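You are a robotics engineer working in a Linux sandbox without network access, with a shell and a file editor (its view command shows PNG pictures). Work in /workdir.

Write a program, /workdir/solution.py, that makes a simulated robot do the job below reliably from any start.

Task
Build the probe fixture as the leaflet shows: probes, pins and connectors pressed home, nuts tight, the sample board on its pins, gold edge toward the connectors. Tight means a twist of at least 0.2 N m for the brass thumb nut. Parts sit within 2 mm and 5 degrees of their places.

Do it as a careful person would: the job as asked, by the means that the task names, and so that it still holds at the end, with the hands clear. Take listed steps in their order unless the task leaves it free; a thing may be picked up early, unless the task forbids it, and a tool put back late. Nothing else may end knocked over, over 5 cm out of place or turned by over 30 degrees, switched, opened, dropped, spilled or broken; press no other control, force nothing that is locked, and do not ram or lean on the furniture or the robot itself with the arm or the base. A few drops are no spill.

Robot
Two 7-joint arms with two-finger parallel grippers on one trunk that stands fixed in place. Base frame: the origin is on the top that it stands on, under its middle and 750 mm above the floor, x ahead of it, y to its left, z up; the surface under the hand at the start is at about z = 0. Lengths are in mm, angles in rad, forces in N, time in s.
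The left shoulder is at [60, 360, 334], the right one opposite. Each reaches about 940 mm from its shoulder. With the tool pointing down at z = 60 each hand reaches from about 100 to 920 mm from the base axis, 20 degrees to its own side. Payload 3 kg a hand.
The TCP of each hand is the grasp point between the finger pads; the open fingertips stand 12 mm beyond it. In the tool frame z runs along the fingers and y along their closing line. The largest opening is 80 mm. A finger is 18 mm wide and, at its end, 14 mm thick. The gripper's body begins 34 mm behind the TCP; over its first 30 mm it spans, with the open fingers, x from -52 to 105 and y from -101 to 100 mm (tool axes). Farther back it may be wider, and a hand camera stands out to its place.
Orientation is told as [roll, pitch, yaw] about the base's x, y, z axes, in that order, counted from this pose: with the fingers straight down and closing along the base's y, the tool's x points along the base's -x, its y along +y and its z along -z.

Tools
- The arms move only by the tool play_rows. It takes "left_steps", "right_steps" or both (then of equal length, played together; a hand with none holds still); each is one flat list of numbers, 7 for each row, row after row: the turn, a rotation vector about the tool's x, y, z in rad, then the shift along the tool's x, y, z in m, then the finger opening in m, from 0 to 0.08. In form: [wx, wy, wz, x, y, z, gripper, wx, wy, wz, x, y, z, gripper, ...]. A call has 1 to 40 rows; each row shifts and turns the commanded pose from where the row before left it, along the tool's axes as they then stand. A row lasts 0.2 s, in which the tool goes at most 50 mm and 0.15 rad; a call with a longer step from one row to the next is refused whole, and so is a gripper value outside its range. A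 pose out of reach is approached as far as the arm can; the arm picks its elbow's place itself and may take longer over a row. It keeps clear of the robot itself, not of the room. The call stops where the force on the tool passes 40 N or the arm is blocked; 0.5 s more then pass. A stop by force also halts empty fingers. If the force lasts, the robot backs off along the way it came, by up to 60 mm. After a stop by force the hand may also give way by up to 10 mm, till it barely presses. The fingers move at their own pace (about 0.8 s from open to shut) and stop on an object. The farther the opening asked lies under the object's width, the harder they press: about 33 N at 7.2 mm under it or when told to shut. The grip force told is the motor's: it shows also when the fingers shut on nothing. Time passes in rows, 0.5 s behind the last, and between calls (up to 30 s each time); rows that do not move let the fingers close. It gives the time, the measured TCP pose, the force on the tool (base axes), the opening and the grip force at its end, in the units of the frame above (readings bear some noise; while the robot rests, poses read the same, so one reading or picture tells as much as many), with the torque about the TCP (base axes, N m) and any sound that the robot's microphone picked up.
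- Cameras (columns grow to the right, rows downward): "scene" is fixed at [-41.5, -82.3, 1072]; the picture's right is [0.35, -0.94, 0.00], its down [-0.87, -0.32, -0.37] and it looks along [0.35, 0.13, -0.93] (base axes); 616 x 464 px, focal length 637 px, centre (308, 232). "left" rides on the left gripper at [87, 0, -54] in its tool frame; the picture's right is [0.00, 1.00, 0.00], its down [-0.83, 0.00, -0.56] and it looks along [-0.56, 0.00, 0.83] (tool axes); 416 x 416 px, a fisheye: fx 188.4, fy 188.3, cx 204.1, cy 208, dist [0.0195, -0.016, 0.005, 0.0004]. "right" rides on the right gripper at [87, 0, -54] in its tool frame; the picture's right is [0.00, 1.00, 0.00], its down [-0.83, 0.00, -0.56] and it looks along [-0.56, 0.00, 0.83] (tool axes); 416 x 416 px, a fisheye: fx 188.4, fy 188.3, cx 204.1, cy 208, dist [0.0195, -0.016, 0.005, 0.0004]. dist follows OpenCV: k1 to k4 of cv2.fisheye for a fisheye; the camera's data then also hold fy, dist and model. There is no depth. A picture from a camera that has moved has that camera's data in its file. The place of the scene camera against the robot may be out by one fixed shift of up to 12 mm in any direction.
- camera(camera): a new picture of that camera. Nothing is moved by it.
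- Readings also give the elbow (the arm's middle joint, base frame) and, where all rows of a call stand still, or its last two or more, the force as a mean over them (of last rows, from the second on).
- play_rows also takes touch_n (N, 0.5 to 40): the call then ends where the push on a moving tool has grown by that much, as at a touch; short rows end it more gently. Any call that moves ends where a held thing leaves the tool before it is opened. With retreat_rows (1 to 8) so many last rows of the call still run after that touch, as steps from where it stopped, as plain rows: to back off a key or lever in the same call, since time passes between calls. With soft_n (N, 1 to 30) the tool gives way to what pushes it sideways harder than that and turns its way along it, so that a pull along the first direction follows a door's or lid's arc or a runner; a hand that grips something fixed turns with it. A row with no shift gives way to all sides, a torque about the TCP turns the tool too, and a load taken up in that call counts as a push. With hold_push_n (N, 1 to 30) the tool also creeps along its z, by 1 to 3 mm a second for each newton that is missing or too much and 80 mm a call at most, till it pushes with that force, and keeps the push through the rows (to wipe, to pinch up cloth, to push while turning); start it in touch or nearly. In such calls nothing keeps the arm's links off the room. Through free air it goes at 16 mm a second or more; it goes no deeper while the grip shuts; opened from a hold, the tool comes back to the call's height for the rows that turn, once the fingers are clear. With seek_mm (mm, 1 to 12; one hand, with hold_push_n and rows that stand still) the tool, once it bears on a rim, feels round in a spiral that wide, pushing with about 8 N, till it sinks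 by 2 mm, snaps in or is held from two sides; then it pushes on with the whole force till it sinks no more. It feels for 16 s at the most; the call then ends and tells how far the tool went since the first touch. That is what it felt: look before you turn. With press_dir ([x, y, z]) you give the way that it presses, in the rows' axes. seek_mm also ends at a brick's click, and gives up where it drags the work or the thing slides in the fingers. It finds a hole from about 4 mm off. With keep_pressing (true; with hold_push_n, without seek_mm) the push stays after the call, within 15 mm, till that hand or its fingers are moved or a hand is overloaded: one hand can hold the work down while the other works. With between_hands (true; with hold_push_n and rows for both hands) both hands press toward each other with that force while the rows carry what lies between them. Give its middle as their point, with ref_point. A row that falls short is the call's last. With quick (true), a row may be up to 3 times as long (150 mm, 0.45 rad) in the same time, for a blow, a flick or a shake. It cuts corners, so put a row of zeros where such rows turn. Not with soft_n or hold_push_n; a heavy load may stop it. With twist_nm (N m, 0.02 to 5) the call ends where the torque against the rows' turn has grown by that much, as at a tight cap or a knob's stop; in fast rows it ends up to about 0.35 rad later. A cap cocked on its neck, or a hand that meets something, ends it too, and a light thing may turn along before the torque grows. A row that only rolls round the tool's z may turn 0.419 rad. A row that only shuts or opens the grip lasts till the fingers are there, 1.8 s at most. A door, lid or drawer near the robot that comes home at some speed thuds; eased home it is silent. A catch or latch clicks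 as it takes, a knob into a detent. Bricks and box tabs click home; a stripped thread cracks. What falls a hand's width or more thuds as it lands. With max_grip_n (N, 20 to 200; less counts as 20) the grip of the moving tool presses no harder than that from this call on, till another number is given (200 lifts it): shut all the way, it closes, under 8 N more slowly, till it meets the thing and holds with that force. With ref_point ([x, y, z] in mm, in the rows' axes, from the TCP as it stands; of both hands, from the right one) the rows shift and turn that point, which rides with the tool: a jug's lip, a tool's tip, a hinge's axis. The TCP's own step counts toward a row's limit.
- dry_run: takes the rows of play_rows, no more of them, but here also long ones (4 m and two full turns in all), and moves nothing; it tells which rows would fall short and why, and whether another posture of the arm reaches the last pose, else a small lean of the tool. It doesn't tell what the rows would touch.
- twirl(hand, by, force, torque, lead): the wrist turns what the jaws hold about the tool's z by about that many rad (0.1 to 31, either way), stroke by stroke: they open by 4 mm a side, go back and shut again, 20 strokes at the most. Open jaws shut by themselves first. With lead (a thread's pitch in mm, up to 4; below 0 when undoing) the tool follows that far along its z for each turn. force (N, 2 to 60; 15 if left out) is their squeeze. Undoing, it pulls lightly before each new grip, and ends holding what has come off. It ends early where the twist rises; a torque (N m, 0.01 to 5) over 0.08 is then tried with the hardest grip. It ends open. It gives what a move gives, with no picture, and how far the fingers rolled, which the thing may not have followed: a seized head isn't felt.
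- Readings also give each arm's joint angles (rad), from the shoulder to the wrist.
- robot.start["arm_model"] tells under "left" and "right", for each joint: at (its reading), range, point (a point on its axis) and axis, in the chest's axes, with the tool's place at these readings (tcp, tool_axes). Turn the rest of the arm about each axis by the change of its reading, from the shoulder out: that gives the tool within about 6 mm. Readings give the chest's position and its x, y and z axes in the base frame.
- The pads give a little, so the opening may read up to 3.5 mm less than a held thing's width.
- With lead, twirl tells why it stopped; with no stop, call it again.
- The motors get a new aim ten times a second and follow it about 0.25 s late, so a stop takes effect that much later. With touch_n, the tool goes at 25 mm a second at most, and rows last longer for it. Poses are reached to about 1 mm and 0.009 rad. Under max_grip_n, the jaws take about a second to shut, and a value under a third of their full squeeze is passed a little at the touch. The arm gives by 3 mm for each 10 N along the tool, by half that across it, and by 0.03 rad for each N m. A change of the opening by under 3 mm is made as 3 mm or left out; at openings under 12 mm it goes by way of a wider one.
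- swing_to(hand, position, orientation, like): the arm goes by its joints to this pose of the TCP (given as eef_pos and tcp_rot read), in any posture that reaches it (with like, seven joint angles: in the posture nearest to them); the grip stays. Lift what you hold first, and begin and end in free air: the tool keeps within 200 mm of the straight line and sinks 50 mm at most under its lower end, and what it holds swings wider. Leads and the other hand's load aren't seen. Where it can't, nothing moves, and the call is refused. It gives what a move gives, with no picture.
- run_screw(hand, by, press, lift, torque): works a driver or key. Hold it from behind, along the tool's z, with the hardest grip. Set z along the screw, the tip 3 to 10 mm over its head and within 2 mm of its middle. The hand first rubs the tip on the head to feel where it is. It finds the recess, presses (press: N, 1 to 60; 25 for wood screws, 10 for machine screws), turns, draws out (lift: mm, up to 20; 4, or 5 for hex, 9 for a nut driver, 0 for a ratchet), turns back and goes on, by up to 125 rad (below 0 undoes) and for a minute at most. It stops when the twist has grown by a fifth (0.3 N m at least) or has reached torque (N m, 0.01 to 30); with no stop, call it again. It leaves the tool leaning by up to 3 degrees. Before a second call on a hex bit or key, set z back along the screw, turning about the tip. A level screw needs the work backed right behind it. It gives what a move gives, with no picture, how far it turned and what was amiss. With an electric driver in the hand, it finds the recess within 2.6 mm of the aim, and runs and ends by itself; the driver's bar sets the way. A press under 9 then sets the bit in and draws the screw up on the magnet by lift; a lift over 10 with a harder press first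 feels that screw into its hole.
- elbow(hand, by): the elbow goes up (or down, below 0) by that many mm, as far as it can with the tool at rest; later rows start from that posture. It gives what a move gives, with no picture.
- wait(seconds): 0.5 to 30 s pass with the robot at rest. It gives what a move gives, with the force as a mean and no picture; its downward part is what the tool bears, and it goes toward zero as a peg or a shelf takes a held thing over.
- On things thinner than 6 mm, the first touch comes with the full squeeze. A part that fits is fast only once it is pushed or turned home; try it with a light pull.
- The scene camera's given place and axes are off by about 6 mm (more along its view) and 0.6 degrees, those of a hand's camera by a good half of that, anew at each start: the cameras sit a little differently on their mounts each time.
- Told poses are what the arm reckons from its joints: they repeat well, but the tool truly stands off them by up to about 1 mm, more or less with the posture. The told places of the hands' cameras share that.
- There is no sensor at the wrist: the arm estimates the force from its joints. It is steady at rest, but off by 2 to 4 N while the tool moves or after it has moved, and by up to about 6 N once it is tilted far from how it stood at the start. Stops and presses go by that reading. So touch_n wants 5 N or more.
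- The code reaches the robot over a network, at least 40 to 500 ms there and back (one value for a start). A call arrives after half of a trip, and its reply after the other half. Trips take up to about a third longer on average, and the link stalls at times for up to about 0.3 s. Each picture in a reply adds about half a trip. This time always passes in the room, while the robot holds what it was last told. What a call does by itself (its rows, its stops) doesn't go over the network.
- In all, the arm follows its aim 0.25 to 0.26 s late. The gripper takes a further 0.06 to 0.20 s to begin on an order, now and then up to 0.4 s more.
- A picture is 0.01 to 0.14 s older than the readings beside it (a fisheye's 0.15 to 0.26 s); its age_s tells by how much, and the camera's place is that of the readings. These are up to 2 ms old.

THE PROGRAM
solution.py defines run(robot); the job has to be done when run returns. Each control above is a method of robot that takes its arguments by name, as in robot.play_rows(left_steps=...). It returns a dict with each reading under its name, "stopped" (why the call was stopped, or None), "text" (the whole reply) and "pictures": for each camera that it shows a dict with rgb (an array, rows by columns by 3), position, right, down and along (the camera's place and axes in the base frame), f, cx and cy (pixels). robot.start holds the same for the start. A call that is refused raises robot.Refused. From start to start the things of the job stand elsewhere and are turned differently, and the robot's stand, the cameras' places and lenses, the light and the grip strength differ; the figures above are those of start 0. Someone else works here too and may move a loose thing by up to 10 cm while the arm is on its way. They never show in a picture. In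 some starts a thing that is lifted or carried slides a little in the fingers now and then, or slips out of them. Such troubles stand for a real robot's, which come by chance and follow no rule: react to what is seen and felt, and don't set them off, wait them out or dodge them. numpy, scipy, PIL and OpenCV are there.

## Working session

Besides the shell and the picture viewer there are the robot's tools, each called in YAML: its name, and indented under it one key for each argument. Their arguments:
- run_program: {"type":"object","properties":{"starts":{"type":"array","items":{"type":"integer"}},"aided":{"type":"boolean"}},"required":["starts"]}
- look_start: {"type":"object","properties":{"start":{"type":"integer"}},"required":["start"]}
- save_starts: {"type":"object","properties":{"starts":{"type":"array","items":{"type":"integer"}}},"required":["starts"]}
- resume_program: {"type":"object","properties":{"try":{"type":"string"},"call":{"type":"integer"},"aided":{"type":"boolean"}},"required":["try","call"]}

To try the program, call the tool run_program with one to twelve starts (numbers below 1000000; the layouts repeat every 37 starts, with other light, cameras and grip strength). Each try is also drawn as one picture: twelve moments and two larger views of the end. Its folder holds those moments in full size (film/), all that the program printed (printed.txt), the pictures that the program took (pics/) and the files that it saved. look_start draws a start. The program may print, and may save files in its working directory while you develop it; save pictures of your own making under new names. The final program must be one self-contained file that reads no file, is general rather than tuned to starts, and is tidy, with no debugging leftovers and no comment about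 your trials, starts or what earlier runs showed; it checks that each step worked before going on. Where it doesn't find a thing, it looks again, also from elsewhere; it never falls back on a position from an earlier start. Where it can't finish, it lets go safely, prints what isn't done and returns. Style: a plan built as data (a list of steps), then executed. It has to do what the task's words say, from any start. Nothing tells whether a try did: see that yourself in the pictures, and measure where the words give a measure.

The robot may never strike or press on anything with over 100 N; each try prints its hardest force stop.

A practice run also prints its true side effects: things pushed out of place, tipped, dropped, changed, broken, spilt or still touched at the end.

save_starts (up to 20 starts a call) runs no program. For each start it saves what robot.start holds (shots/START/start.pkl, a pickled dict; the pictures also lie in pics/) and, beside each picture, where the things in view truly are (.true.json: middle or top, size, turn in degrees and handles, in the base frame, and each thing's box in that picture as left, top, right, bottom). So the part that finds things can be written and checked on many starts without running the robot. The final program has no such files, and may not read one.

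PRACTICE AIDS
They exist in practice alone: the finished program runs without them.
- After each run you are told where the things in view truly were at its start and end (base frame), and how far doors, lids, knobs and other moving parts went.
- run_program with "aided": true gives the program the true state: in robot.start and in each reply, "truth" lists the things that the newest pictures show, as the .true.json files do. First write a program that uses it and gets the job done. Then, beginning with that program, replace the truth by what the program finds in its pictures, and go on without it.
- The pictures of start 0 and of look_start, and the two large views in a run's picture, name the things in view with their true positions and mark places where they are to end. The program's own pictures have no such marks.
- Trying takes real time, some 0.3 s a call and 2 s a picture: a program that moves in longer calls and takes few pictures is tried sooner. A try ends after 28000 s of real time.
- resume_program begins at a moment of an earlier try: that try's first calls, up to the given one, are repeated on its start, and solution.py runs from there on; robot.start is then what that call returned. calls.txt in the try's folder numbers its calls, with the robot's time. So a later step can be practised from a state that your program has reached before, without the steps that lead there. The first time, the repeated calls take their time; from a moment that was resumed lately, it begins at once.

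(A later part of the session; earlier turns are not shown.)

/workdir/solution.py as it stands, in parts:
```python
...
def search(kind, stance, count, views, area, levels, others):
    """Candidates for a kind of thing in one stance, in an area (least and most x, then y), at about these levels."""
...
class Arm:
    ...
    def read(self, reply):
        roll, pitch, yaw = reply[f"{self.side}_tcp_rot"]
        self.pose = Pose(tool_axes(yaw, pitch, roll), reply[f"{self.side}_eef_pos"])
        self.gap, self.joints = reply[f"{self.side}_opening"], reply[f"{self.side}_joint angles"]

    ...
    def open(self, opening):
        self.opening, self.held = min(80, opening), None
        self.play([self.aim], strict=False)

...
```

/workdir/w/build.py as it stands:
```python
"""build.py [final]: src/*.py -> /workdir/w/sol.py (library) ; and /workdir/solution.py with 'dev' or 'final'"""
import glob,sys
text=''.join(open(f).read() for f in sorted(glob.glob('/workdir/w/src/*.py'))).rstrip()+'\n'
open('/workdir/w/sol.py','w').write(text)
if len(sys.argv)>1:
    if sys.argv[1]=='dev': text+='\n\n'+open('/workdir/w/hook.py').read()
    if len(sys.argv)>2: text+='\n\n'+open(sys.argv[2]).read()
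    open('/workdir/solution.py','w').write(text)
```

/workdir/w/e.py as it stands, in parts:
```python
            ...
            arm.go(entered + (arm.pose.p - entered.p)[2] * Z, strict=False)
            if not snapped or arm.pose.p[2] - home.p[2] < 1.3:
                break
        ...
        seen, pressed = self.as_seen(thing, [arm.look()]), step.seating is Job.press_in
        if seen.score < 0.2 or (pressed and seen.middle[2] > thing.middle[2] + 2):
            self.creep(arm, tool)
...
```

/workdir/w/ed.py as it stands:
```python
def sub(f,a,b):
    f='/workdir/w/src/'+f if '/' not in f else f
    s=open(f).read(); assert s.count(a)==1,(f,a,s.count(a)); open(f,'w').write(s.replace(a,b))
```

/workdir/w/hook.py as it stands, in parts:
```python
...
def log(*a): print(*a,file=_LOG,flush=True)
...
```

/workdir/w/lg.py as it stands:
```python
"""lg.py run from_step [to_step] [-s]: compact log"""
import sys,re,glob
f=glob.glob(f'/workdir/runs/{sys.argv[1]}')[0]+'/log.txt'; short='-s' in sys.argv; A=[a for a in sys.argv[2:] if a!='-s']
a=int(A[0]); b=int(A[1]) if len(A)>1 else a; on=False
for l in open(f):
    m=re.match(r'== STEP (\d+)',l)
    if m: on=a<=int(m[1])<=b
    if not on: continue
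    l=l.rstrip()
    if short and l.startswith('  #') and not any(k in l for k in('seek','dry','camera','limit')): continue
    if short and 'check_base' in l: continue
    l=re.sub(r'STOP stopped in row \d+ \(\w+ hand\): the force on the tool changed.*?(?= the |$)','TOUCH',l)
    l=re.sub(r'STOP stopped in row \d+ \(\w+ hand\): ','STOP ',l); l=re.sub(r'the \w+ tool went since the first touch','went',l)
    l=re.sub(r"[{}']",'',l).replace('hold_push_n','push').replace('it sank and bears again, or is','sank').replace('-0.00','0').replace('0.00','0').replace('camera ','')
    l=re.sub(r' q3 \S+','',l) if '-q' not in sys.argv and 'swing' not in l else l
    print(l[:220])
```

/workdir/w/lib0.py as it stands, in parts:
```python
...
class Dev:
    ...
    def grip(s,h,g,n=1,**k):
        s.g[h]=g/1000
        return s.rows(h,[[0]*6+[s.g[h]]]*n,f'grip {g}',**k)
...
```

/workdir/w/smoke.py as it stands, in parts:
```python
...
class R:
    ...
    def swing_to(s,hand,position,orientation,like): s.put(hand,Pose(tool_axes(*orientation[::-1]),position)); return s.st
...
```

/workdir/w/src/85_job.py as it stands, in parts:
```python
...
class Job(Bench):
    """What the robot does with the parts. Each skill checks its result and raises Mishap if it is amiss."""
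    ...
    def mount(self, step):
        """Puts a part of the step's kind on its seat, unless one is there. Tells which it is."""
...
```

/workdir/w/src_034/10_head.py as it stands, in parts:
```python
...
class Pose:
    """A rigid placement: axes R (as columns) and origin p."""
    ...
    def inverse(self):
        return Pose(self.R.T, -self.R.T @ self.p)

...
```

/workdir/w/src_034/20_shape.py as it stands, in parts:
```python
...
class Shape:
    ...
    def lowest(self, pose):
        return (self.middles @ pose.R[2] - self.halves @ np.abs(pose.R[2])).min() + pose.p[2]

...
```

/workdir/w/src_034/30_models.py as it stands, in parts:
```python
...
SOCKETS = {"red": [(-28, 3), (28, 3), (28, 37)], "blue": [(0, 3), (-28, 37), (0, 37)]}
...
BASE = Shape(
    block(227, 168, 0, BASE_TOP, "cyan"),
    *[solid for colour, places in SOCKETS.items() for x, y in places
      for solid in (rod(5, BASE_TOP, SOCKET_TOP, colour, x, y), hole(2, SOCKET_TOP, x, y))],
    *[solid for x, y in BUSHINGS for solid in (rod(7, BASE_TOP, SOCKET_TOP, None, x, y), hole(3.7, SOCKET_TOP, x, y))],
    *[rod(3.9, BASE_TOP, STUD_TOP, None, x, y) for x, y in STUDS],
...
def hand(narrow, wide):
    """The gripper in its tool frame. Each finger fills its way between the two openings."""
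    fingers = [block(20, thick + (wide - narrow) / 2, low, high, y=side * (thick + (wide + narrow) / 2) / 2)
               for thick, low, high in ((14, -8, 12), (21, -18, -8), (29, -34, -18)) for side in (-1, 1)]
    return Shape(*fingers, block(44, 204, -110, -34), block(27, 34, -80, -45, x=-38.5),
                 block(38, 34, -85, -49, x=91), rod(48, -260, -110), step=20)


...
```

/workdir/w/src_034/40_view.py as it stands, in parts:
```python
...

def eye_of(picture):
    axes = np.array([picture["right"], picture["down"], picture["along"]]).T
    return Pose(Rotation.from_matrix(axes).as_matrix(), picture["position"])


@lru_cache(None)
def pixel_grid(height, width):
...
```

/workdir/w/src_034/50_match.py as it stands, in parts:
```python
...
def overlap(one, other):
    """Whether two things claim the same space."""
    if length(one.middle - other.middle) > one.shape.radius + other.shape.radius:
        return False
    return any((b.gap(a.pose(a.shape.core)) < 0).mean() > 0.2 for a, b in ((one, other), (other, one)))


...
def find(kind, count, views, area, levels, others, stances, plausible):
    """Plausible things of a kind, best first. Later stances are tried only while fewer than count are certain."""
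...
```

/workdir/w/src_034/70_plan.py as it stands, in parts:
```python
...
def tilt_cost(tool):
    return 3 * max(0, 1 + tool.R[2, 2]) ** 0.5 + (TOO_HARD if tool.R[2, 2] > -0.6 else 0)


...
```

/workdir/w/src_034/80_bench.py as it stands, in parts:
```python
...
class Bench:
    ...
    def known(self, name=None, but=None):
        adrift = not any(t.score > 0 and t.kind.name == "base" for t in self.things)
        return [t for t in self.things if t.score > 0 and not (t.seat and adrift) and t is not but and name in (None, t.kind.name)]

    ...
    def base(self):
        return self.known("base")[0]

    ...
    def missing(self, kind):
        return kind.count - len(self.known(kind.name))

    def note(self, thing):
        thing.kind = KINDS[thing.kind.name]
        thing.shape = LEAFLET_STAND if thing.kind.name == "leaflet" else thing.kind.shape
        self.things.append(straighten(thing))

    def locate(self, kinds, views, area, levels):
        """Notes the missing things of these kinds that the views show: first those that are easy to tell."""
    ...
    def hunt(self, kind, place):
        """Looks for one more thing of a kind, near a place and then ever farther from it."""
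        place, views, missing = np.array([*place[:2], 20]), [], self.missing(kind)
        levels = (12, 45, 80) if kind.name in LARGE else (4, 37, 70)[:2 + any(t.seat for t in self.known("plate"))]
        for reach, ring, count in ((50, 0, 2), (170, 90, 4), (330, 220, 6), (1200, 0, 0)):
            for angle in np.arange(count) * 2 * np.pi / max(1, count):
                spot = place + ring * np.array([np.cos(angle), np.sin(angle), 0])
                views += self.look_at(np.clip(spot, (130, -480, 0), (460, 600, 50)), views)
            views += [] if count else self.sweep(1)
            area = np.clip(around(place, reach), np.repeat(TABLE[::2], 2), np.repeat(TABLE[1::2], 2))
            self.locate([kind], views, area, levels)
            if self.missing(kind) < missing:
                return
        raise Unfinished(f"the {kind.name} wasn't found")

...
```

```bash
cd /workdir/w; echo "CAP=3600; RESUME=('034_start57',4,11)" > extra_r.py; python3 build.py dev extra_r.py; sed -i 's/home.p\[2\] < 1.3:/home.p[2] < -9:/; s/thing.middle\[2\] + 2):/thing.middle[2] - 9):/' /workdir/solution.py; grep -n "< -9\|\- 9):" /workdir/solution.py
```

```text
1544:            if not snapped or arm.pose.p[2] - home.p[2] < -9:
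1650:        if seen.score < 0.2 or (pressed and seen.middle[2] > thing.middle[2] - 9):
grep: warning: stray \ before -
```

resume_program:
  try: "034_start57"
  call: 158
  aided: true

```text
start 57: the program ran to its end; ended at 716 s after 264 calls; force stops 0; side effects: none; picture: runs/035_start57/film.png
truly, at the start (base frame, mm): fixture base middle [315.0, 165.0, 40.0], turned -90.0 degrees; white spacer middle [403.0, -30.0, 22.0], turned -69.0 degrees; white spacer middle [389.0, -70.0, 22.0], turned 10.0 degrees; white spacer middle [381.0, -110.0, 22.0], turned -90.0 degrees; white spacer middle [470.0, -93.0, 8.0], turned -89.0 degrees; guide plate middle [275.0, 518.0, 27.0], turned -2.0 degrees; green sample board middle [278.0, 381.0, 28.0], turned 11.0 degrees; red probe middle [243.0, -110.0, 32.0], turned -90.0 degrees; blue probe middle [243.0, -10.0, 32.0], turned -90.0 degrees; red probe middle [289.0, -110.0, 32.0], turned -90.0 degrees; blue probe middle [243.0, -60.0, 32.0], turned -90.0 degrees; blue probe middle [289.0, -60.0, 32.0], turned -90.0 degrees; red probe middle [289.0, -10.0, 32.0], turned -90.0 degrees; locating pin middle [243.0, -160.0, 38.0], turned -90.0 degrees; locating pin middle [289.0, -160.0, 38.0], turned -90.0 degrees; grey connector middle [458.0, -16.0, 9.0], turned -92.0 degrees
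truly, at the end (base frame, mm): fixture base middle [315.0, 165.0, 40.0], turned -90.0 degrees; white spacer middle [403.0, -30.0, 22.0], turned -70.0 degrees; white spacer middle [389.0, -70.0, 22.0], turned 10.0 degrees; white spacer middle [381.0, -110.0, 22.0], turned -90.0 degrees; white spacer middle [470.0, -93.0, 8.0], turned -89.0 degrees; guide plate middle [275.0, 518.0, 27.0], turned -2.0 degrees; green sample board middle [278.0, 381.0, 28.0], turned 11.0 degrees; locating pin middle [335.0, 109.0, 65.0], turned -74.0 degrees; green connector middle [249.0, 120.0, 51.0], turned 90.0 degrees; brass thumb nut middle [335.0, -10.0, 15.0], turned -90.0 degrees; brass thumb nut middle [335.0, -60.0, 15.0], turned -90.0 degrees; brass thumb nut middle [335.0, -110.0, 15.0], turned -90.0 degrees; brass thumb nut middle [365.0, -154.0, 15.0], turned -61.0 degrees; yellow t-shirt middle [412.0, 730.0, 43.0], its own corners (two of the hem, then the upper outer ends) [[290.0, 741.0, 6.0], [428.0, 747.0, 5.0], [303.0, 631.0, 9.0], [333.0, 797.0, 5.0]], the middle of its top edge [545.0, 706.0, 13.0], 13% lying open; laundry tote middle [415.0, 725.0, 38.0], turned -90.0 degrees; plate holder middle [265.0, 446.0, 10.0], turned -79.0 degrees
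The fixture is built.
```

```bash
cd /workdir/w; python3 lg.py 035_start57 4 10 | grep -v "check_base\|HOLD\|touch_n: 6\|left shot\|right shot" | cut -c1-170 | sed -n '1,200p' | grep "STEP\|touch_n: [23]\|as_seen\|push\|MISHAP" 
```

```text
== STEP 4 the blue probe at (0, 3) after call 158 at 0s
  #177 295s l 14r touch_n: 21 (317.8,165.5,59.6) (0.01,-0.01,-1.58) F (-4,0,22) Mz0.27 o9.9 g28 q7 -1.00  heard: snap
  #179 298s l 7r touch_n: 21 (317.8,165.5,59.5) (0.01,-0.01,-1.58) F (-4,0,22) Mz0.25 o9.9 g28 q7 -1.00
  #181 300s l 7r touch_n: 21 (317.8,165.5,59.4) (0.01,-0.01,-1.58) F (-4,0,23) Mz0.26 o9.9 g28 q7 -1.00
   as_seen: blue probe 0.48 (317.9,164.7,59.5) t0.0 y-90.4 TRUE (318,165,59) t0 y-88
   as_seen: blue probe 0.40 (317.9,164.8,61.4) t0.0 y-90.4 TRUE (318,165,59) t0 y-88
   as_seen: blue probe 0.22 (317.8,164.8,65.5) t0.1 y-90.4 TRUE (318,165,59) t0 y-88
  #188 311s l 9r touch_n: 21 (318.0,165.6,59.3) (0,0,-1.58) F (-2,0,2) Mz0.16 o9.9 g28 q7 -1.00 TOUCH
== STEP 5 the blue probe at (-28, 37) after call 191 at 314s
  #212 345s l 12r touch_n: 21 (351.2,192.8,59.8) (0,-0.01,-0.27) F (-1,-2,16) Mz0.22 o9.9 g28 q7 0.24  heard: snap
  #214 348s l 7r touch_n: 21 (351.3,192.9,59.8) (0,-0.01,-0.27) F (-3,-4,17) Mz0.20 o9.9 g28 q7 0.23
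  #216 351s l 7r touch_n: 21 (351.3,192.9,59.8) (0,-0.01,-0.27) F (-3,-4,17) Mz0.20 o9.9 g28 q7 0.23
   as_seen: blue probe 0.53 (351.6,192.7,58.8) t0.1 y164.6 TRUE (352,193,59) t1 y31
   as_seen: blue probe 0.50 (351.5,192.6,61.0) t0.1 y164.6 TRUE (352,193,59) t1 y31
   as_seen: blue probe 0.21 (351.5,192.6,64.7) t0.1 y164.6 TRUE (352,193,59) t1 y31
  #223 361s l 9r touch_n: 21 (351.1,193.0,59.6) (0,-0.01,-0.27) F (-0,-2,2) Mz0.18 o9.9 g28 q7 0.24 TOUCH
== STEP 6 the blue probe at (0, 37) after call 226 at 364s
  #241 390s l 12r touch_n: 21 (351.4,164.8,62.3) (0.01,-0.01,-1.05) F (1,-1,12) Mz0.17 o9.9 g28 q7 -0.50  heard: snap
  #243 393s l 7r touch_n: 21 (351.4,164.8,62.2) (0.01,-0.01,-1.05) F (0,-1,13) Mz0.17 o9.9 g28 q7 -0.50
  #245 396s l 7r touch_n: 21 (351.4,164.7,62.2) (0.01,-0.01,-1.05) F (1,-1,10) Mz0.17 o9.9 g29 q7 -0.50
   as_seen: blue probe 0.49 (351.8,164.7,59.3) t0.0 y-60.3 TRUE (352,165,59) t0 y5
   as_seen: blue probe 0.49 (351.7,164.9,60.3) t0.0 y-60.3 TRUE (352,165,59) t0 y5
   as_seen: blue probe 0.17 (351.8,164.8,65.1) t0.0 y-60.3 TRUE (352,165,59) t0 y5
  #252 406s l 9r touch_n: 21 (352.0,164.0,60.7) (0.01,-0.01,-1.05) F (0,1,14) Mz0.17 o9.5 g28 q7 -0.49
== STEP 7 the pin at (-56, 20) after call 255 at 412s
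  #271 438s l 15r touch_n: 29 (334.9,220.6,71.4) (0.01,-0.01,-1.57) F (-2,-4,24) Mz0.29 o11.2 g29 q7 -1.14  heard: snap
  #273 441s l 9r touch_n: 29 (334.9,220.7,71.3) (0.01,-0.01,-1.57) F (-2,-4,25) Mz0.29 o11.2 g28 q7 -1.14
  #275 444s l 9r touch_n: 29 (334.9,220.8,71.1) (0.01,-0.01,-1.57) F (-2,-4,25) Mz0.29 o11.2 g28 q7 -1.14
   as_seen: pin 0.39 (334.7,221.3,64.2) t0.1 y-90.5 TRUE (335,221,65) t1 y-43
   as_seen: pin 0.32 (334.7,221.4,67.0) t0.1 y-90.5 TRUE (335,221,65) t1 y-43
   as_seen: pin 0.25 (334.7,221.3,70.9) t0.2 y-90.5 TRUE (335,221,65) t1 y-43
  #282 455s l 11r touch_n: 29 (334.9,220.6,67.0) (0.01,-0.01,-1.57) F (-2,-1,22) Mz0.12 o11.0 g28 q7 -1.19
== STEP 8 the pin at (56, 20) after call 285 at 458s
  #301 482s l 14r touch_n: 29 (334.8,108.8,72.3) (0,-0.01,-1.56) F (-0,-1,22) Mz0.23 o11.0 g28 q7 -0.90  heard: snap
  #303 486s l 9r touch_n: 29 (334.8,108.7,72.3) (0,-0.01,-1.56) F (-0,-0,21) Mz0.20 o11.0 g28 q7 -0.90
  #305 489s l 9r touch_n: 29 (334.9,108.7,72.2) (0,-0.01,-1.56) F (-0,-0,21) Mz0.20 o11.0 g29 q7 -0.90
   as_seen: pin 0.58 (334.9,108.6,65.0) t0.2 y-90.5 TRUE (335,109,65) t0 y-74
   as_seen: pin 0.54 (334.8,108.7,67.0) t0.1 y-90.5 TRUE (335,109,65) t0 y-74
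   as_seen: pin 0.41 (334.9,108.7,70.3) t0.1 y-90.5 TRUE (335,109,65) t0 y-74
  #312 499s l 11r touch_n: 29 (335.0,108.6,71.2) (0,-0.01,-1.56) F (-1,2,24) Mz0.16 o11.2 g28 q7 -0.90
== STEP 9 the grey connector at (-45, -66) after call 315 at 504s
  #345 567s r 17r touch_n: 30 (248.8,212.2,64.6) (-0.01,-0.01,1.58) F (1,5,15) Mz-0.03 o12.3 g29 q7 -0.55  heard: snap
  #347 570s r 10r touch_n: 30 (248.8,212.2,64.6) (-0.01,-0.01,1.58) F (1,7,13) Mz-0.04 o12.3 g28 q7 -0.55
  #349 574s r 10r touch_n: 30 (248.8,212.2,64.6) (-0.01,-0.01,1.58) F (1,7,13) Mz-0.03 o12.3 g28 q7 -0.54
  #356 584s r 7r touch_n: 22 (249.5,209.8,77.1) (-0.01,0,1.58) F (-0,-0,13) Mz-0.04 o0.0 g20 q7 -0.52
   as_seen: grey connector 0.43 (249.4,210.3,51.3) t0.2 y89.5 TRUE (249,210,51) t0 y91
   as_seen: grey connector 0.42 (249.5,210.0,52.0) t0.1 y89.8 TRUE (249,210,51) t0 y91
   as_seen: grey connector 0.31 (249.6,210.4,58.5) t0.0 y89.9 TRUE (249,210,51) t0 y91
  #362 594s r 12r touch_n: 30 (249.0,211.6,64.2) (-0.01,0,1.58) F (2,-1,19) Mz-0.12 o12.3 g28 q7 -0.52
== STEP 10 the green connector at (45, -66) after call 365 at 597s
  #400 680s r 16r touch_n: 30 (249.1,119.5,64.5) (-0.01,-0.04,1.57) F (-0,3,20) Mz-0.04 o12.3 g28 q7 -0.68  heard: snap
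  #402 683s r 10r touch_n: 30 (249.1,119.4,64.5) (-0.01,-0.04,1.57) F (-0,5,20) Mz-0.02 o12.3 g28 q7 -0.68
  #404 687s r 10r touch_n: 30 (249.1,119.4,64.5) (-0.01,-0.04,1.57) F (-0,4,19) Mz0.04 o12.3 g28 q7 -0.68
```

```bash
cd /workdir/w; cat > e.py <<'EOF'
from ed import sub
sub('80_bench.py', '''            self.locate([kind], views, area, levels)
            if self.missing(kind) < missing:''', '''            if views:
                self.locate([kind], views, area, levels)
            if self.missing(kind) < missing:''')
EOF
python3 e.py; export OMP_NUM_THREADS=1; python3 build.py final; python3 - <<'EOF'
import ast,re,collections
src=open('/workdir/solution.py').read(); tree=ast.parse(src)
names=collections.Counter(re.findall(r'[A-Za-z_]\w*',src))
defs=[n.name for n in ast.walk(tree) if isinstance(n,(ast.FunctionDef,ast.ClassDef))]+[t.id for n in tree.body if isinstance(n,ast.Assign) for x in n.targets for t in ast.walk(x) if isinstance(t,ast.Name)]
print('unused',[d for d in defs if names[d]<2])
print('lines',len(src.split('\n')),'longest',max(map(len,src.split('\n'))), 'over 130:',sum(len(l)>130 for l in src.split('\n')))
print([l for l in src.split('\n') if re.search(r'open\(|pickle|truth|debug|trial|start \d|TODO',l) and 'arm.open' not in l and 'trial[' not in l and 'trials' not in l])
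for i,l in enumerate(src.split('\n')):
    if len(l)>130: print(i+1,len(l),l)
EOF
timeout 500 python3 smoke.py 12 5 0.1 2>&1 | tail -12 | cut -c1-400
```

```text
unused ['eye_of', 'run', '__call__', '__matmul__', '__add__', '__post_init__']
lines 1811 longest 135 over 130: 11
['    def open(self, opening):', '        giver.open(giver.gap + 7)']
480 132         off, light = ((r - g - red) / red_leeway) ** 2 + ((b - g - blue) / blue_leeway) ** 2, np.exp(10 * cv2.max(r, cv2.max(g, b)))
799 132             if thing.score >= thing.stance.least and len(best) < count + 2 and not any(overlap(thing, t) for t in [*best, *others]):
948 132             reply = self.robot.swing_to(hand=self.side, position=target.p.tolist(), orientation=angles.tolist(), like=like.tolist())
1056 132         tool = Pose(R, thing.pose(thing.shape.middle + np.sin(along) * line) + R @ [7 * np.sin(across), 0, -2 - 5.5 * np.sin(back)])
1159 131         return [t for t in self.things if t.score > 0 and not (t.seat and adrift) and t is not but and name in (None, t.kind.name)]
1271 135                 for thing in find(kind, self.missing(kind), views, where, levels, self.known(), kind.stances[stances], self.plausible):
1295 134         for thing in find(thing.kind, len(views) > count, views, area, [level], self.known(), thing.kind.stances, self.plausible)[:1]:
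1470 134         level = min(levels, key=lambda pose: pose(thing.shape.middle)[2] - thing.shape.lowest(pose) + tilt_cost(pose @ grip.pose) / 2)
1473 135             poses = [pose + -min(pose(thing.shape.cloud)[:, 2].min(), hand(20, 20).lowest(pose @ grip.pose) - 1) * Z for pose in poses]
1504 131         in_the_way = [thing for thing in loose if (abs(self.base.pose.inverse()(thing.middle)) < BASE.halves[0] * [1, 1, 9]).all()]
1789 132     *[mount(f"{colour} probe", x, y, 36, Job.press_in, entry=10, push=17) for colour, places in SOCKETS.items() for x, y in places],
the red probe at (-28, 3) 14; the red probe at (28, 3): the left arm was stopped on its way.
the red probe at (28, 3) 31; the red probe at (28, 37): the red probe doesn't seem to be where it was.
the red probe at (28, 37) 47; the blue probe at (0, 3) 61; the blue probe at (-28, 37) 74; the blue probe at (0, 37) 87; the pin at (-56, 20) 102; the pin at (56, 20) 116; the grey connector at (-45, -66) 140; the green connector at (45, -66): the left arm was stopped on its way.
the green connector at (45, -66) 156; the spacer at (-86, -18) 168; the spacer at (86, 58) 180; the spacer at (86, -18) 192; the spacer at (-86, 58) 213; the plate at (0, 20): the left arm doesn't reach the place in that posture.
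the plate at (0, 20) 226; the nut at (-86, -18) 262; the nut at (86, 58): the right arm was stopped on its way.
the nut at (86, 58) 319; the nut at (86, -18) 364; the nut at (-86, 58): the right arm was stopped on its way.
the nut at (-86, 58) 426; the board at (0, 20) 440; 
```

```bash
cd /workdir/w; grep -l eye_of *.py | head -20; cat > e.py <<'EOF'
from ed import sub
sub('40_view.py', '''def eye_of(picture):
    axes = np.array([picture["right"], picture["down"], picture["along"]]).T
    return Pose(Rotation.from_matrix(axes).as_matrix(), picture["position"])


''', '')
sub('40_view.py', '''        off, light = ((r - g - red) / red_leeway) ** 2 + ((b - g - blue) / blue_leeway) ** 2, np.exp(10 * cv2.max(r, cv2.max(g, b)))
''', '''        off = ((r - g - red) / red_leeway) ** 2 + ((b - g - blue) / blue_leeway) ** 2
        light = np.exp(10 * cv2.max(r, cv2.max(g, b)))
''')
sub('50_match.py', '''            if thing.score >= thing.stance.least and len(best) < count + 2 and not any(overlap(thing, t) for t in [*best, *others]):
                best.append(thing)
''', '''            believable = thing.score >= thing.stance.least
            if believable and len(best) < count + 2 and not any(overlap(thing, other) for other in [*best, *others]):
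                best.append(thing)
''')
sub('60_arm.py', '''            reply = self.robot.swing_to(hand=self.side, position=target.p.tolist(), orientation=angles.tolist(), like=like.tolist())
''', '''            reply = self.robot.swing_to(hand=self.side, position=target.p.tolist(), orientation=angles.tolist(),
                                        like=like.tolist())
''')
sub('70_plan.py', '''        tool = Pose(R, thing.pose(thing.shape.middle + np.sin(along) * line) + R @ [7 * np.sin(across), 0, -2 - 5.5 * np.sin(back)])
''', '''        point = thing.pose(thing.shape.middle + np.sin(along) * line)
        tool = Pose(R, point + R @ [7 * np.sin(across), 0, -2 - 5.5 * np.sin(back)])
''')
sub('80_bench.py', '''        return [t for t in self.things if t.score > 0 and not (t.seat and adrift) and t is not but and name in (None, t.kind.name)]
''', '''        return [t for t in self.things
                if t.score > 0 and not (t.seat and adrift) and t is not but and name in (None, t.kind.name)]
''')
sub('80_bench.py', '''                for thing in find(kind, self.missing(kind), views, where, levels, self.known(), kind.stances[stances], self.plausible):
''', '''                for thing in find(kind, self.missing(kind), views, where, levels, self.known(), kind.stances[stances],
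                                  self.plausible):
''')
sub('80_bench.py', '''        for thing in find(thing.kind, len(views) > count, views, area, [level], self.known(), thing.kind.stances, self.plausible)[:1]:
            self.note(thing)
''', '''        found = find(thing.kind, len(views) > count, views, area, [level], self.known(), thing.kind.stances, self.plausible)
        if found:
            self.note(found[0])
''')
sub('85_job.py', '''        level = min(levels, key=lambda pose: pose(thing.shape.middle)[2] - thing.shape.lowest(pose) + tilt_cost(pose @ grip.pose) / 2)
''', '''        level = min(levels, key=lambda pose: pose(thing.shape.middle)[2] - thing.shape.lowest(pose)
                    + tilt_cost(pose @ grip.pose) / 2)
''')
sub('85_job.py', '''            poses = [pose + -min(pose(thing.shape.cloud)[:, 2].min(), hand(20, 20).lowest(pose @ grip.pose) - 1) * Z for pose in poses]
''', '''            poses = [pose + -min(pose(thing.shape.cloud)[:, 2].min(), hand(20, 20).lowest(pose @ grip.pose) - 1) * Z
                     for pose in poses]
''')
sub('85_job.py', '''        in_the_way = [thing for thing in loose if (abs(self.base.pose.inverse()(thing.middle)) < BASE.halves[0] * [1, 1, 9]).all()]
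''', '''        in_the_way = [thing for thing in loose
                      if (abs(self.base.pose.inverse()(thing.middle)) < BASE.halves[0] * [1, 1, 9]).all()]
''')
sub('90_plan.py', '''    *[mount(f"{colour} probe", x, y, 36, Job.press_in, entry=10, push=17) for colour, places in SOCKETS.items() for x, y in places],
''', '''    *[mount(f"{colour} probe", x, y, 36, Job.press_in, entry=10, push=17)
      for colour, places in SOCKETS.items() for x, y in places],
''')
EOF
python3 e.py; cat dv.py | head -30
```

```text
sol.py
sol_old.py
t17.py
import sys,glob,pickle; sys.path.insert(0,'/workdir/w')
from sol import *
import sol
def shots(run): return pickle.load(open(glob.glob(f'/workdir/runs/{run}')[0]+'/shots.pkl','rb'))
def toolpose(read,h):
    r=read[h+'_tcp_rot']; return Pose(tool_axes(r[2],r[1],r[0]),read[h+'_eef_pos'])
RUNS=[f'013_start{i}' for i in (1,2,3,6,8,9,12,17,20,24,26,28)]
def overlay(view,items,centre=None,size=60,scale=6,others=(),label=''):
    """upright crop with the traced edges"""
    if centre is None: c=np.array([208,208.]); size=208
    else: c=np.round(view.project(np.array(centre,float)))
    M=np.array([[-scale,0,(c[0]+size)*scale],[0,-scale,(c[1]+size)*scale]],float)
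    im=cv2.warpAffine(np.uint8(view.rgb[:,:,::-1]),M,(int(2*size*scale),int(2*size*scale)),flags=cv2.INTER_CUBIC)
    for k,(sh,po) in enumerate(items):
        _,px,n,_=trace(view,sh,po,others)
        for p,nn in zip(px,n):
            t=np.array([-nn[1],nn[0]])*2.0/scale
            a=M@[*(p-t),1]; b=M@[*(p+t),1]
            cv2.line(im,tuple(int(v*8) for v in a),tuple(int(v*8) for v in b),(255,0,255),1,cv2.LINE_AA,3)
    cv2.putText(im,label,(3,14),0,0.5,(0,255,255),1)
    return im
def montage(ims,cols,out='/workdir/w/m.png'):
    h=max(i.shape[0] for i in ims); w=max(i.shape[1] for i in ims)
    M=np.zeros(((len(ims)+cols-1)//cols*h,cols*w,3),np.uint8)
    for k,i in enumerate(ims):
        r,c=divmod(k,cols); M[r*h:r*h+i.shape[0],c*w:c*w+i.shape[1]]=i
    cv2.imwrite(out,M)

def hand_shape(o):
    f=[block(20,14,-8,12,None,0,s*(o/2+7)) for s in(-1,1)]+[block(20,18,-20,-8,None,0,s*(o/2+14)) for s in(-1,1)]+[block(20,26,-34,-20,None,0,s*(o/2+17)) for s in(-1,1)]
```

```bash
cd /workdir/w; export OMP_NUM_THREADS=1; python3 build.py final; (timeout 300 python3 t50.py 034_start54 > o1.txt 2>&1 &); timeout 500 python3 smoke.py 12 7 0.1 2>&1 | tail -3 | cut -c1-300; cat o1.txt | cut -c1-200; rm -rf src_036; cp -r src src_036; cp /workdir/solution.py final_036.py; tail -25 /workdir/solution.py
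```

```text
the nut at (86, 58): the right arm was stopped on its way.
the nut at (86, 58) 544; the nut at (86, -18) 586; the nut at (-86, 58) 638; the board at (0, 20): the right arm was stopped on its way.
the board at (0, 20) 653; 
PLAN = [
    Step("finding the parts", Job.survey),
    *[mount(f"{colour} probe", x, y, 36, Job.press_in, entry=10, push=17)
      for colour, places in SOCKETS.items() for x, y in places],
    *[mount("pin", x, y, 36, Job.press_in, entry=10, push=25) for x, y in BUSHINGS],
    mount("grey connector", -45, -66, 37, Job.press_in, entry=10.5, push=26, tamp=18),
    mount("green connector", 45, -66, 37, Job.press_in, entry=10.5, push=26, tamp=18),
    *[mount("spacer", x, y, 35, Job.slip_on, entry=44, push=8, pace=4) for x, y in STUDS],
    mount("plate", 0, 20, 64, Job.slip_on, entry=30, push=10, pace=4),
    *[mount("nut", x, y, 69, Job.catch_thread, Job.screw_on, entry=10, rest=8, pace=1) for x, y in STUDS],
    mount("board", 0, 20, 83, Job.slip_on, entry=11, push=6),
]


def run(robot):
    job, left = Job(robot), list(PLAN)
    try:
        while left:
            job.do(left[0])
            left.pop(0)
    except Unfinished as reason:
        print(f"Stopped, because {reason}. Not done: {'; '.join(step.name for step in left)}.")
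    job.clear_away()
    if not left:
        print("The fixture is built.")
```

```bash
cd /workdir/w; sleep 45; cat o1.txt | cut -c1-200; ps aux | grep t50 | wc -l
```

```text
   CLOSER grey connector 0.40 (402.2,-81.7,21.8) tilt 1 yaw 35 off 1 (0, 35.0)
   CLOSER spacer 0.35 (381.2,-9.6,22.4) tilt 1 yaw -16 off 1 (0, -90.0)
   CLOSER spacer 0.29 (455.3,-198.2,19.3) tilt 0 yaw 1 off 14 (90, 26.0)
    red probe 0.30 (287.9,-11.2,32.5) tilt 0 yaw -88 off 2 (0, -90.0)
    red probe 0.33 (288.2,-110.2,32.0) tilt 0 yaw -90 off 1 (0, -90.0)
    blue probe 0.25 (241.8,-61.5,32.3) tilt 0 yaw -93 off 2 (0, -90.0)
    nut 0.60 (334.9,-109.6,15.5) tilt 0 yaw -2 off 50 (0, -90.0)
    nut 0.57 (334.9,-159.7,15.2) tilt 0 yaw -4 off 100 (0, -90.0)
   MISSED white spacer [381.0, -10.0, 22.0] 0 -90.0
   MISSED white spacer [130.0, -160.0, 15.0] 0 -65.0
   MISSED grey connector [402.0, -82.0, 21.0] 0 35.0
   MISSED blue probe [243.0, -10.0, 32.0] 0 -90.0
034_start54 16 views cpu 87 mem 330 missing {'blue probe': 1, 'spacer': 2, 'grey connector': 1}
1
```

```bash
cd /workdir/w; for r in 034_start54 034_start49 034_start30 034_start61; do echo $r; awk '/== STEP 1 /{exit} /NOTE|DO /' /workdir/runs/$r/log.txt | grep "probe\|pin\|DO" | cut -c1-100; done; python3 - <<'EOF'
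import glob,re,numpy as np
for b in ('031','032','033','034'):
    v=[]
    for f in glob.glob(f'/workdir/runs/{b}*/log.txt'):
        t=open(f).read().split('== STEP 1 ')[0]
        v+=[float(x) for x in re.findall(r'NOTE \w+ probe (\S+)',t)]
    print(b,len(v),np.percentile(v,[0,5,25,50,75,100]))
EOF
```

```text
034_start54
NOTE red probe 0.30 (287.9,-11.2,32.5) t0.0 y-87.7 TRUE (289,-10,32) t0 y-90
NOTE red probe 0.36 (242.4,-111.5,32.5) t0.0 y-89.0 TRUE (243,-110,32) t0 y-90
NOTE red probe 0.33 (288.2,-110.2,32.0) t0.0 y-90.2 TRUE (289,-110,32) t0 y-90
NOTE blue probe 0.25 (241.8,-61.5,32.3) t0.0 y-93.3 TRUE (243,-60,32) t0 y-90
NOTE blue probe 0.39 (289.0,-60.3,32.5) t0.0 y-92.8 TRUE (289,-60,32) t0 y-90
NOTE pin 0.39 (241.5,-160.4,38.7) t0.0 y-88.0 TRUE (243,-160,38) t0 y-90
NOTE pin 0.44 (288.4,-160.3,38.7) t0.0 y-88.7 TRUE (289,-160,38) t0 y-90
DO look_closer
DO look_closer
DO look_closer
DO hunt
NOTE blue probe 0.35 (242.0,-9.9,32.6) t0.0 y-89.8 TRUE (243,-10,32) t0 y-90
DO hunt
DO look_closer
DO look_closer
034_start49
NOTE red probe 0.48 (288.4,-60.7,32.1) t0.0 y-89.3 TRUE (289,-60,32) t0 y-90
NOTE red probe 0.38 (242.6,-160.1,32.5) t0.0 y-89.7 TRUE (243,-160,32) t0 y-90
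NOTE red probe 0.48 (288.7,-160.2,32.1) t0.0 y-89.5 TRUE (289,-160,32) t0 y-90
NOTE blue probe 0.43 (242.0,-60.5,32.3) t0.0 y-89.9 TRUE (243,-60,32) t0 y-90
NOTE blue probe 0.39 (242.6,-110.4,32.4) t0.0 y-90.8 TRUE (243,-110,32) t0 y-90
NOTE blue probe 0.46 (288.2,-110.1,32.0) t0.0 y-88.4 TRUE (289,-110,32) t0 y-90
NOTE pin 0.49 (241.8,-210.5,38.7) t0.0 y-89.4 TRUE (243,-210,38) t0 y-90
NOTE pin 0.39 (288.8,-210.0,38.7) t0.0 y-87.9 TRUE (289,-210,38) t0 y-90
DO look_closer
DO look_closer
DO hunt
DO look_closer
034_start30
NOTE red probe 0.40 (289.5,-10.1,32.0) t0.0 y-92.0 TRUE (289,-10,32) t0 y-90
NOTE red probe 0.53 (243.0,-109.8,32.1) t0.0 y-90.6 TRUE (243,-110,32) t0 y-90
NOTE red probe 0.49 (289.0,-110.1,31.8) t0.0 y-91.9 TRUE (289,-110,32) t0 y-90
NOTE blue probe 0.47 (243.6,-10.0,31.9) t0.0 y-90.7 TRUE (243,-10,32) t0 y-90
NOTE blue probe 0.47 (243.5,-59.7,32.0) t0.0 y-89.9 TRUE (243,-60,32) t0 y-90
NOTE blue probe 0.47 (289.1,-60.0,31.7) t0.0 y-92.1 TRUE (289,-60,32) t0 y-90
NOTE pin 0.45 (242.9,-159.9,38.0) t0.0 y-89.8 TRUE (243,-160,38) t0 y-90
NOTE pin 0.47 (288.6,-160.3,38.0) t0.0 y-87.8 TRUE (289,-160,38) t0 y-90
DO look_closer
DO look_closer
DO look_closer
034_start61
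NOTE red probe 0.39 (288.0,-110.5,32.5) t0.0 y-88.8 TRUE (289,-110,32) t0 y-90
NOTE red probe 0.50 (242.3,-210.0,32.3) t0.0 y-87.1 TRUE (243,-210,32) t0 y-90
NOTE red probe 0.53 (288.2,-209.8,32.1) t0.0 y-87.7 TRUE (289,-210,32) t0 y-90
NOTE blue probe 0.38 (241.9,-110.4,32.7) t0.0 y-88.1 TRUE (243,-110,32) t0 y-90
NOTE blue probe 0.39 (241.9,-160.1,32.6) t0.0 y-87.1 TRUE (243,-160,32) t0 y-90
NOTE blue probe 0.48 (287.8,-159.6,32.6) t0.0 y-92.0 TRUE (289,-160,32) t0 y-90
NOTE pin 0.49 (242.3,-259.9,39.0) t0.0 y-88.0 TRUE (243,-260,38) t0 y-90
NOTE pin 0.47 (288.3,-260.1,39.1) t0.0 y-84.8 TRUE (289,-260,38) t0 y-90
031 48 [0.29   0.3635 0.43   0.475  0.5    0.58  ]
032 48 [0.29   0.3435 0.3875 0.455  0.5025 0.59  ]
033 48 [0.32   0.337  0.4125 0.44   0.5    0.54  ]
034 48 [0.25   0.337  0.3975 0.445  0.48   0.55  ]
```

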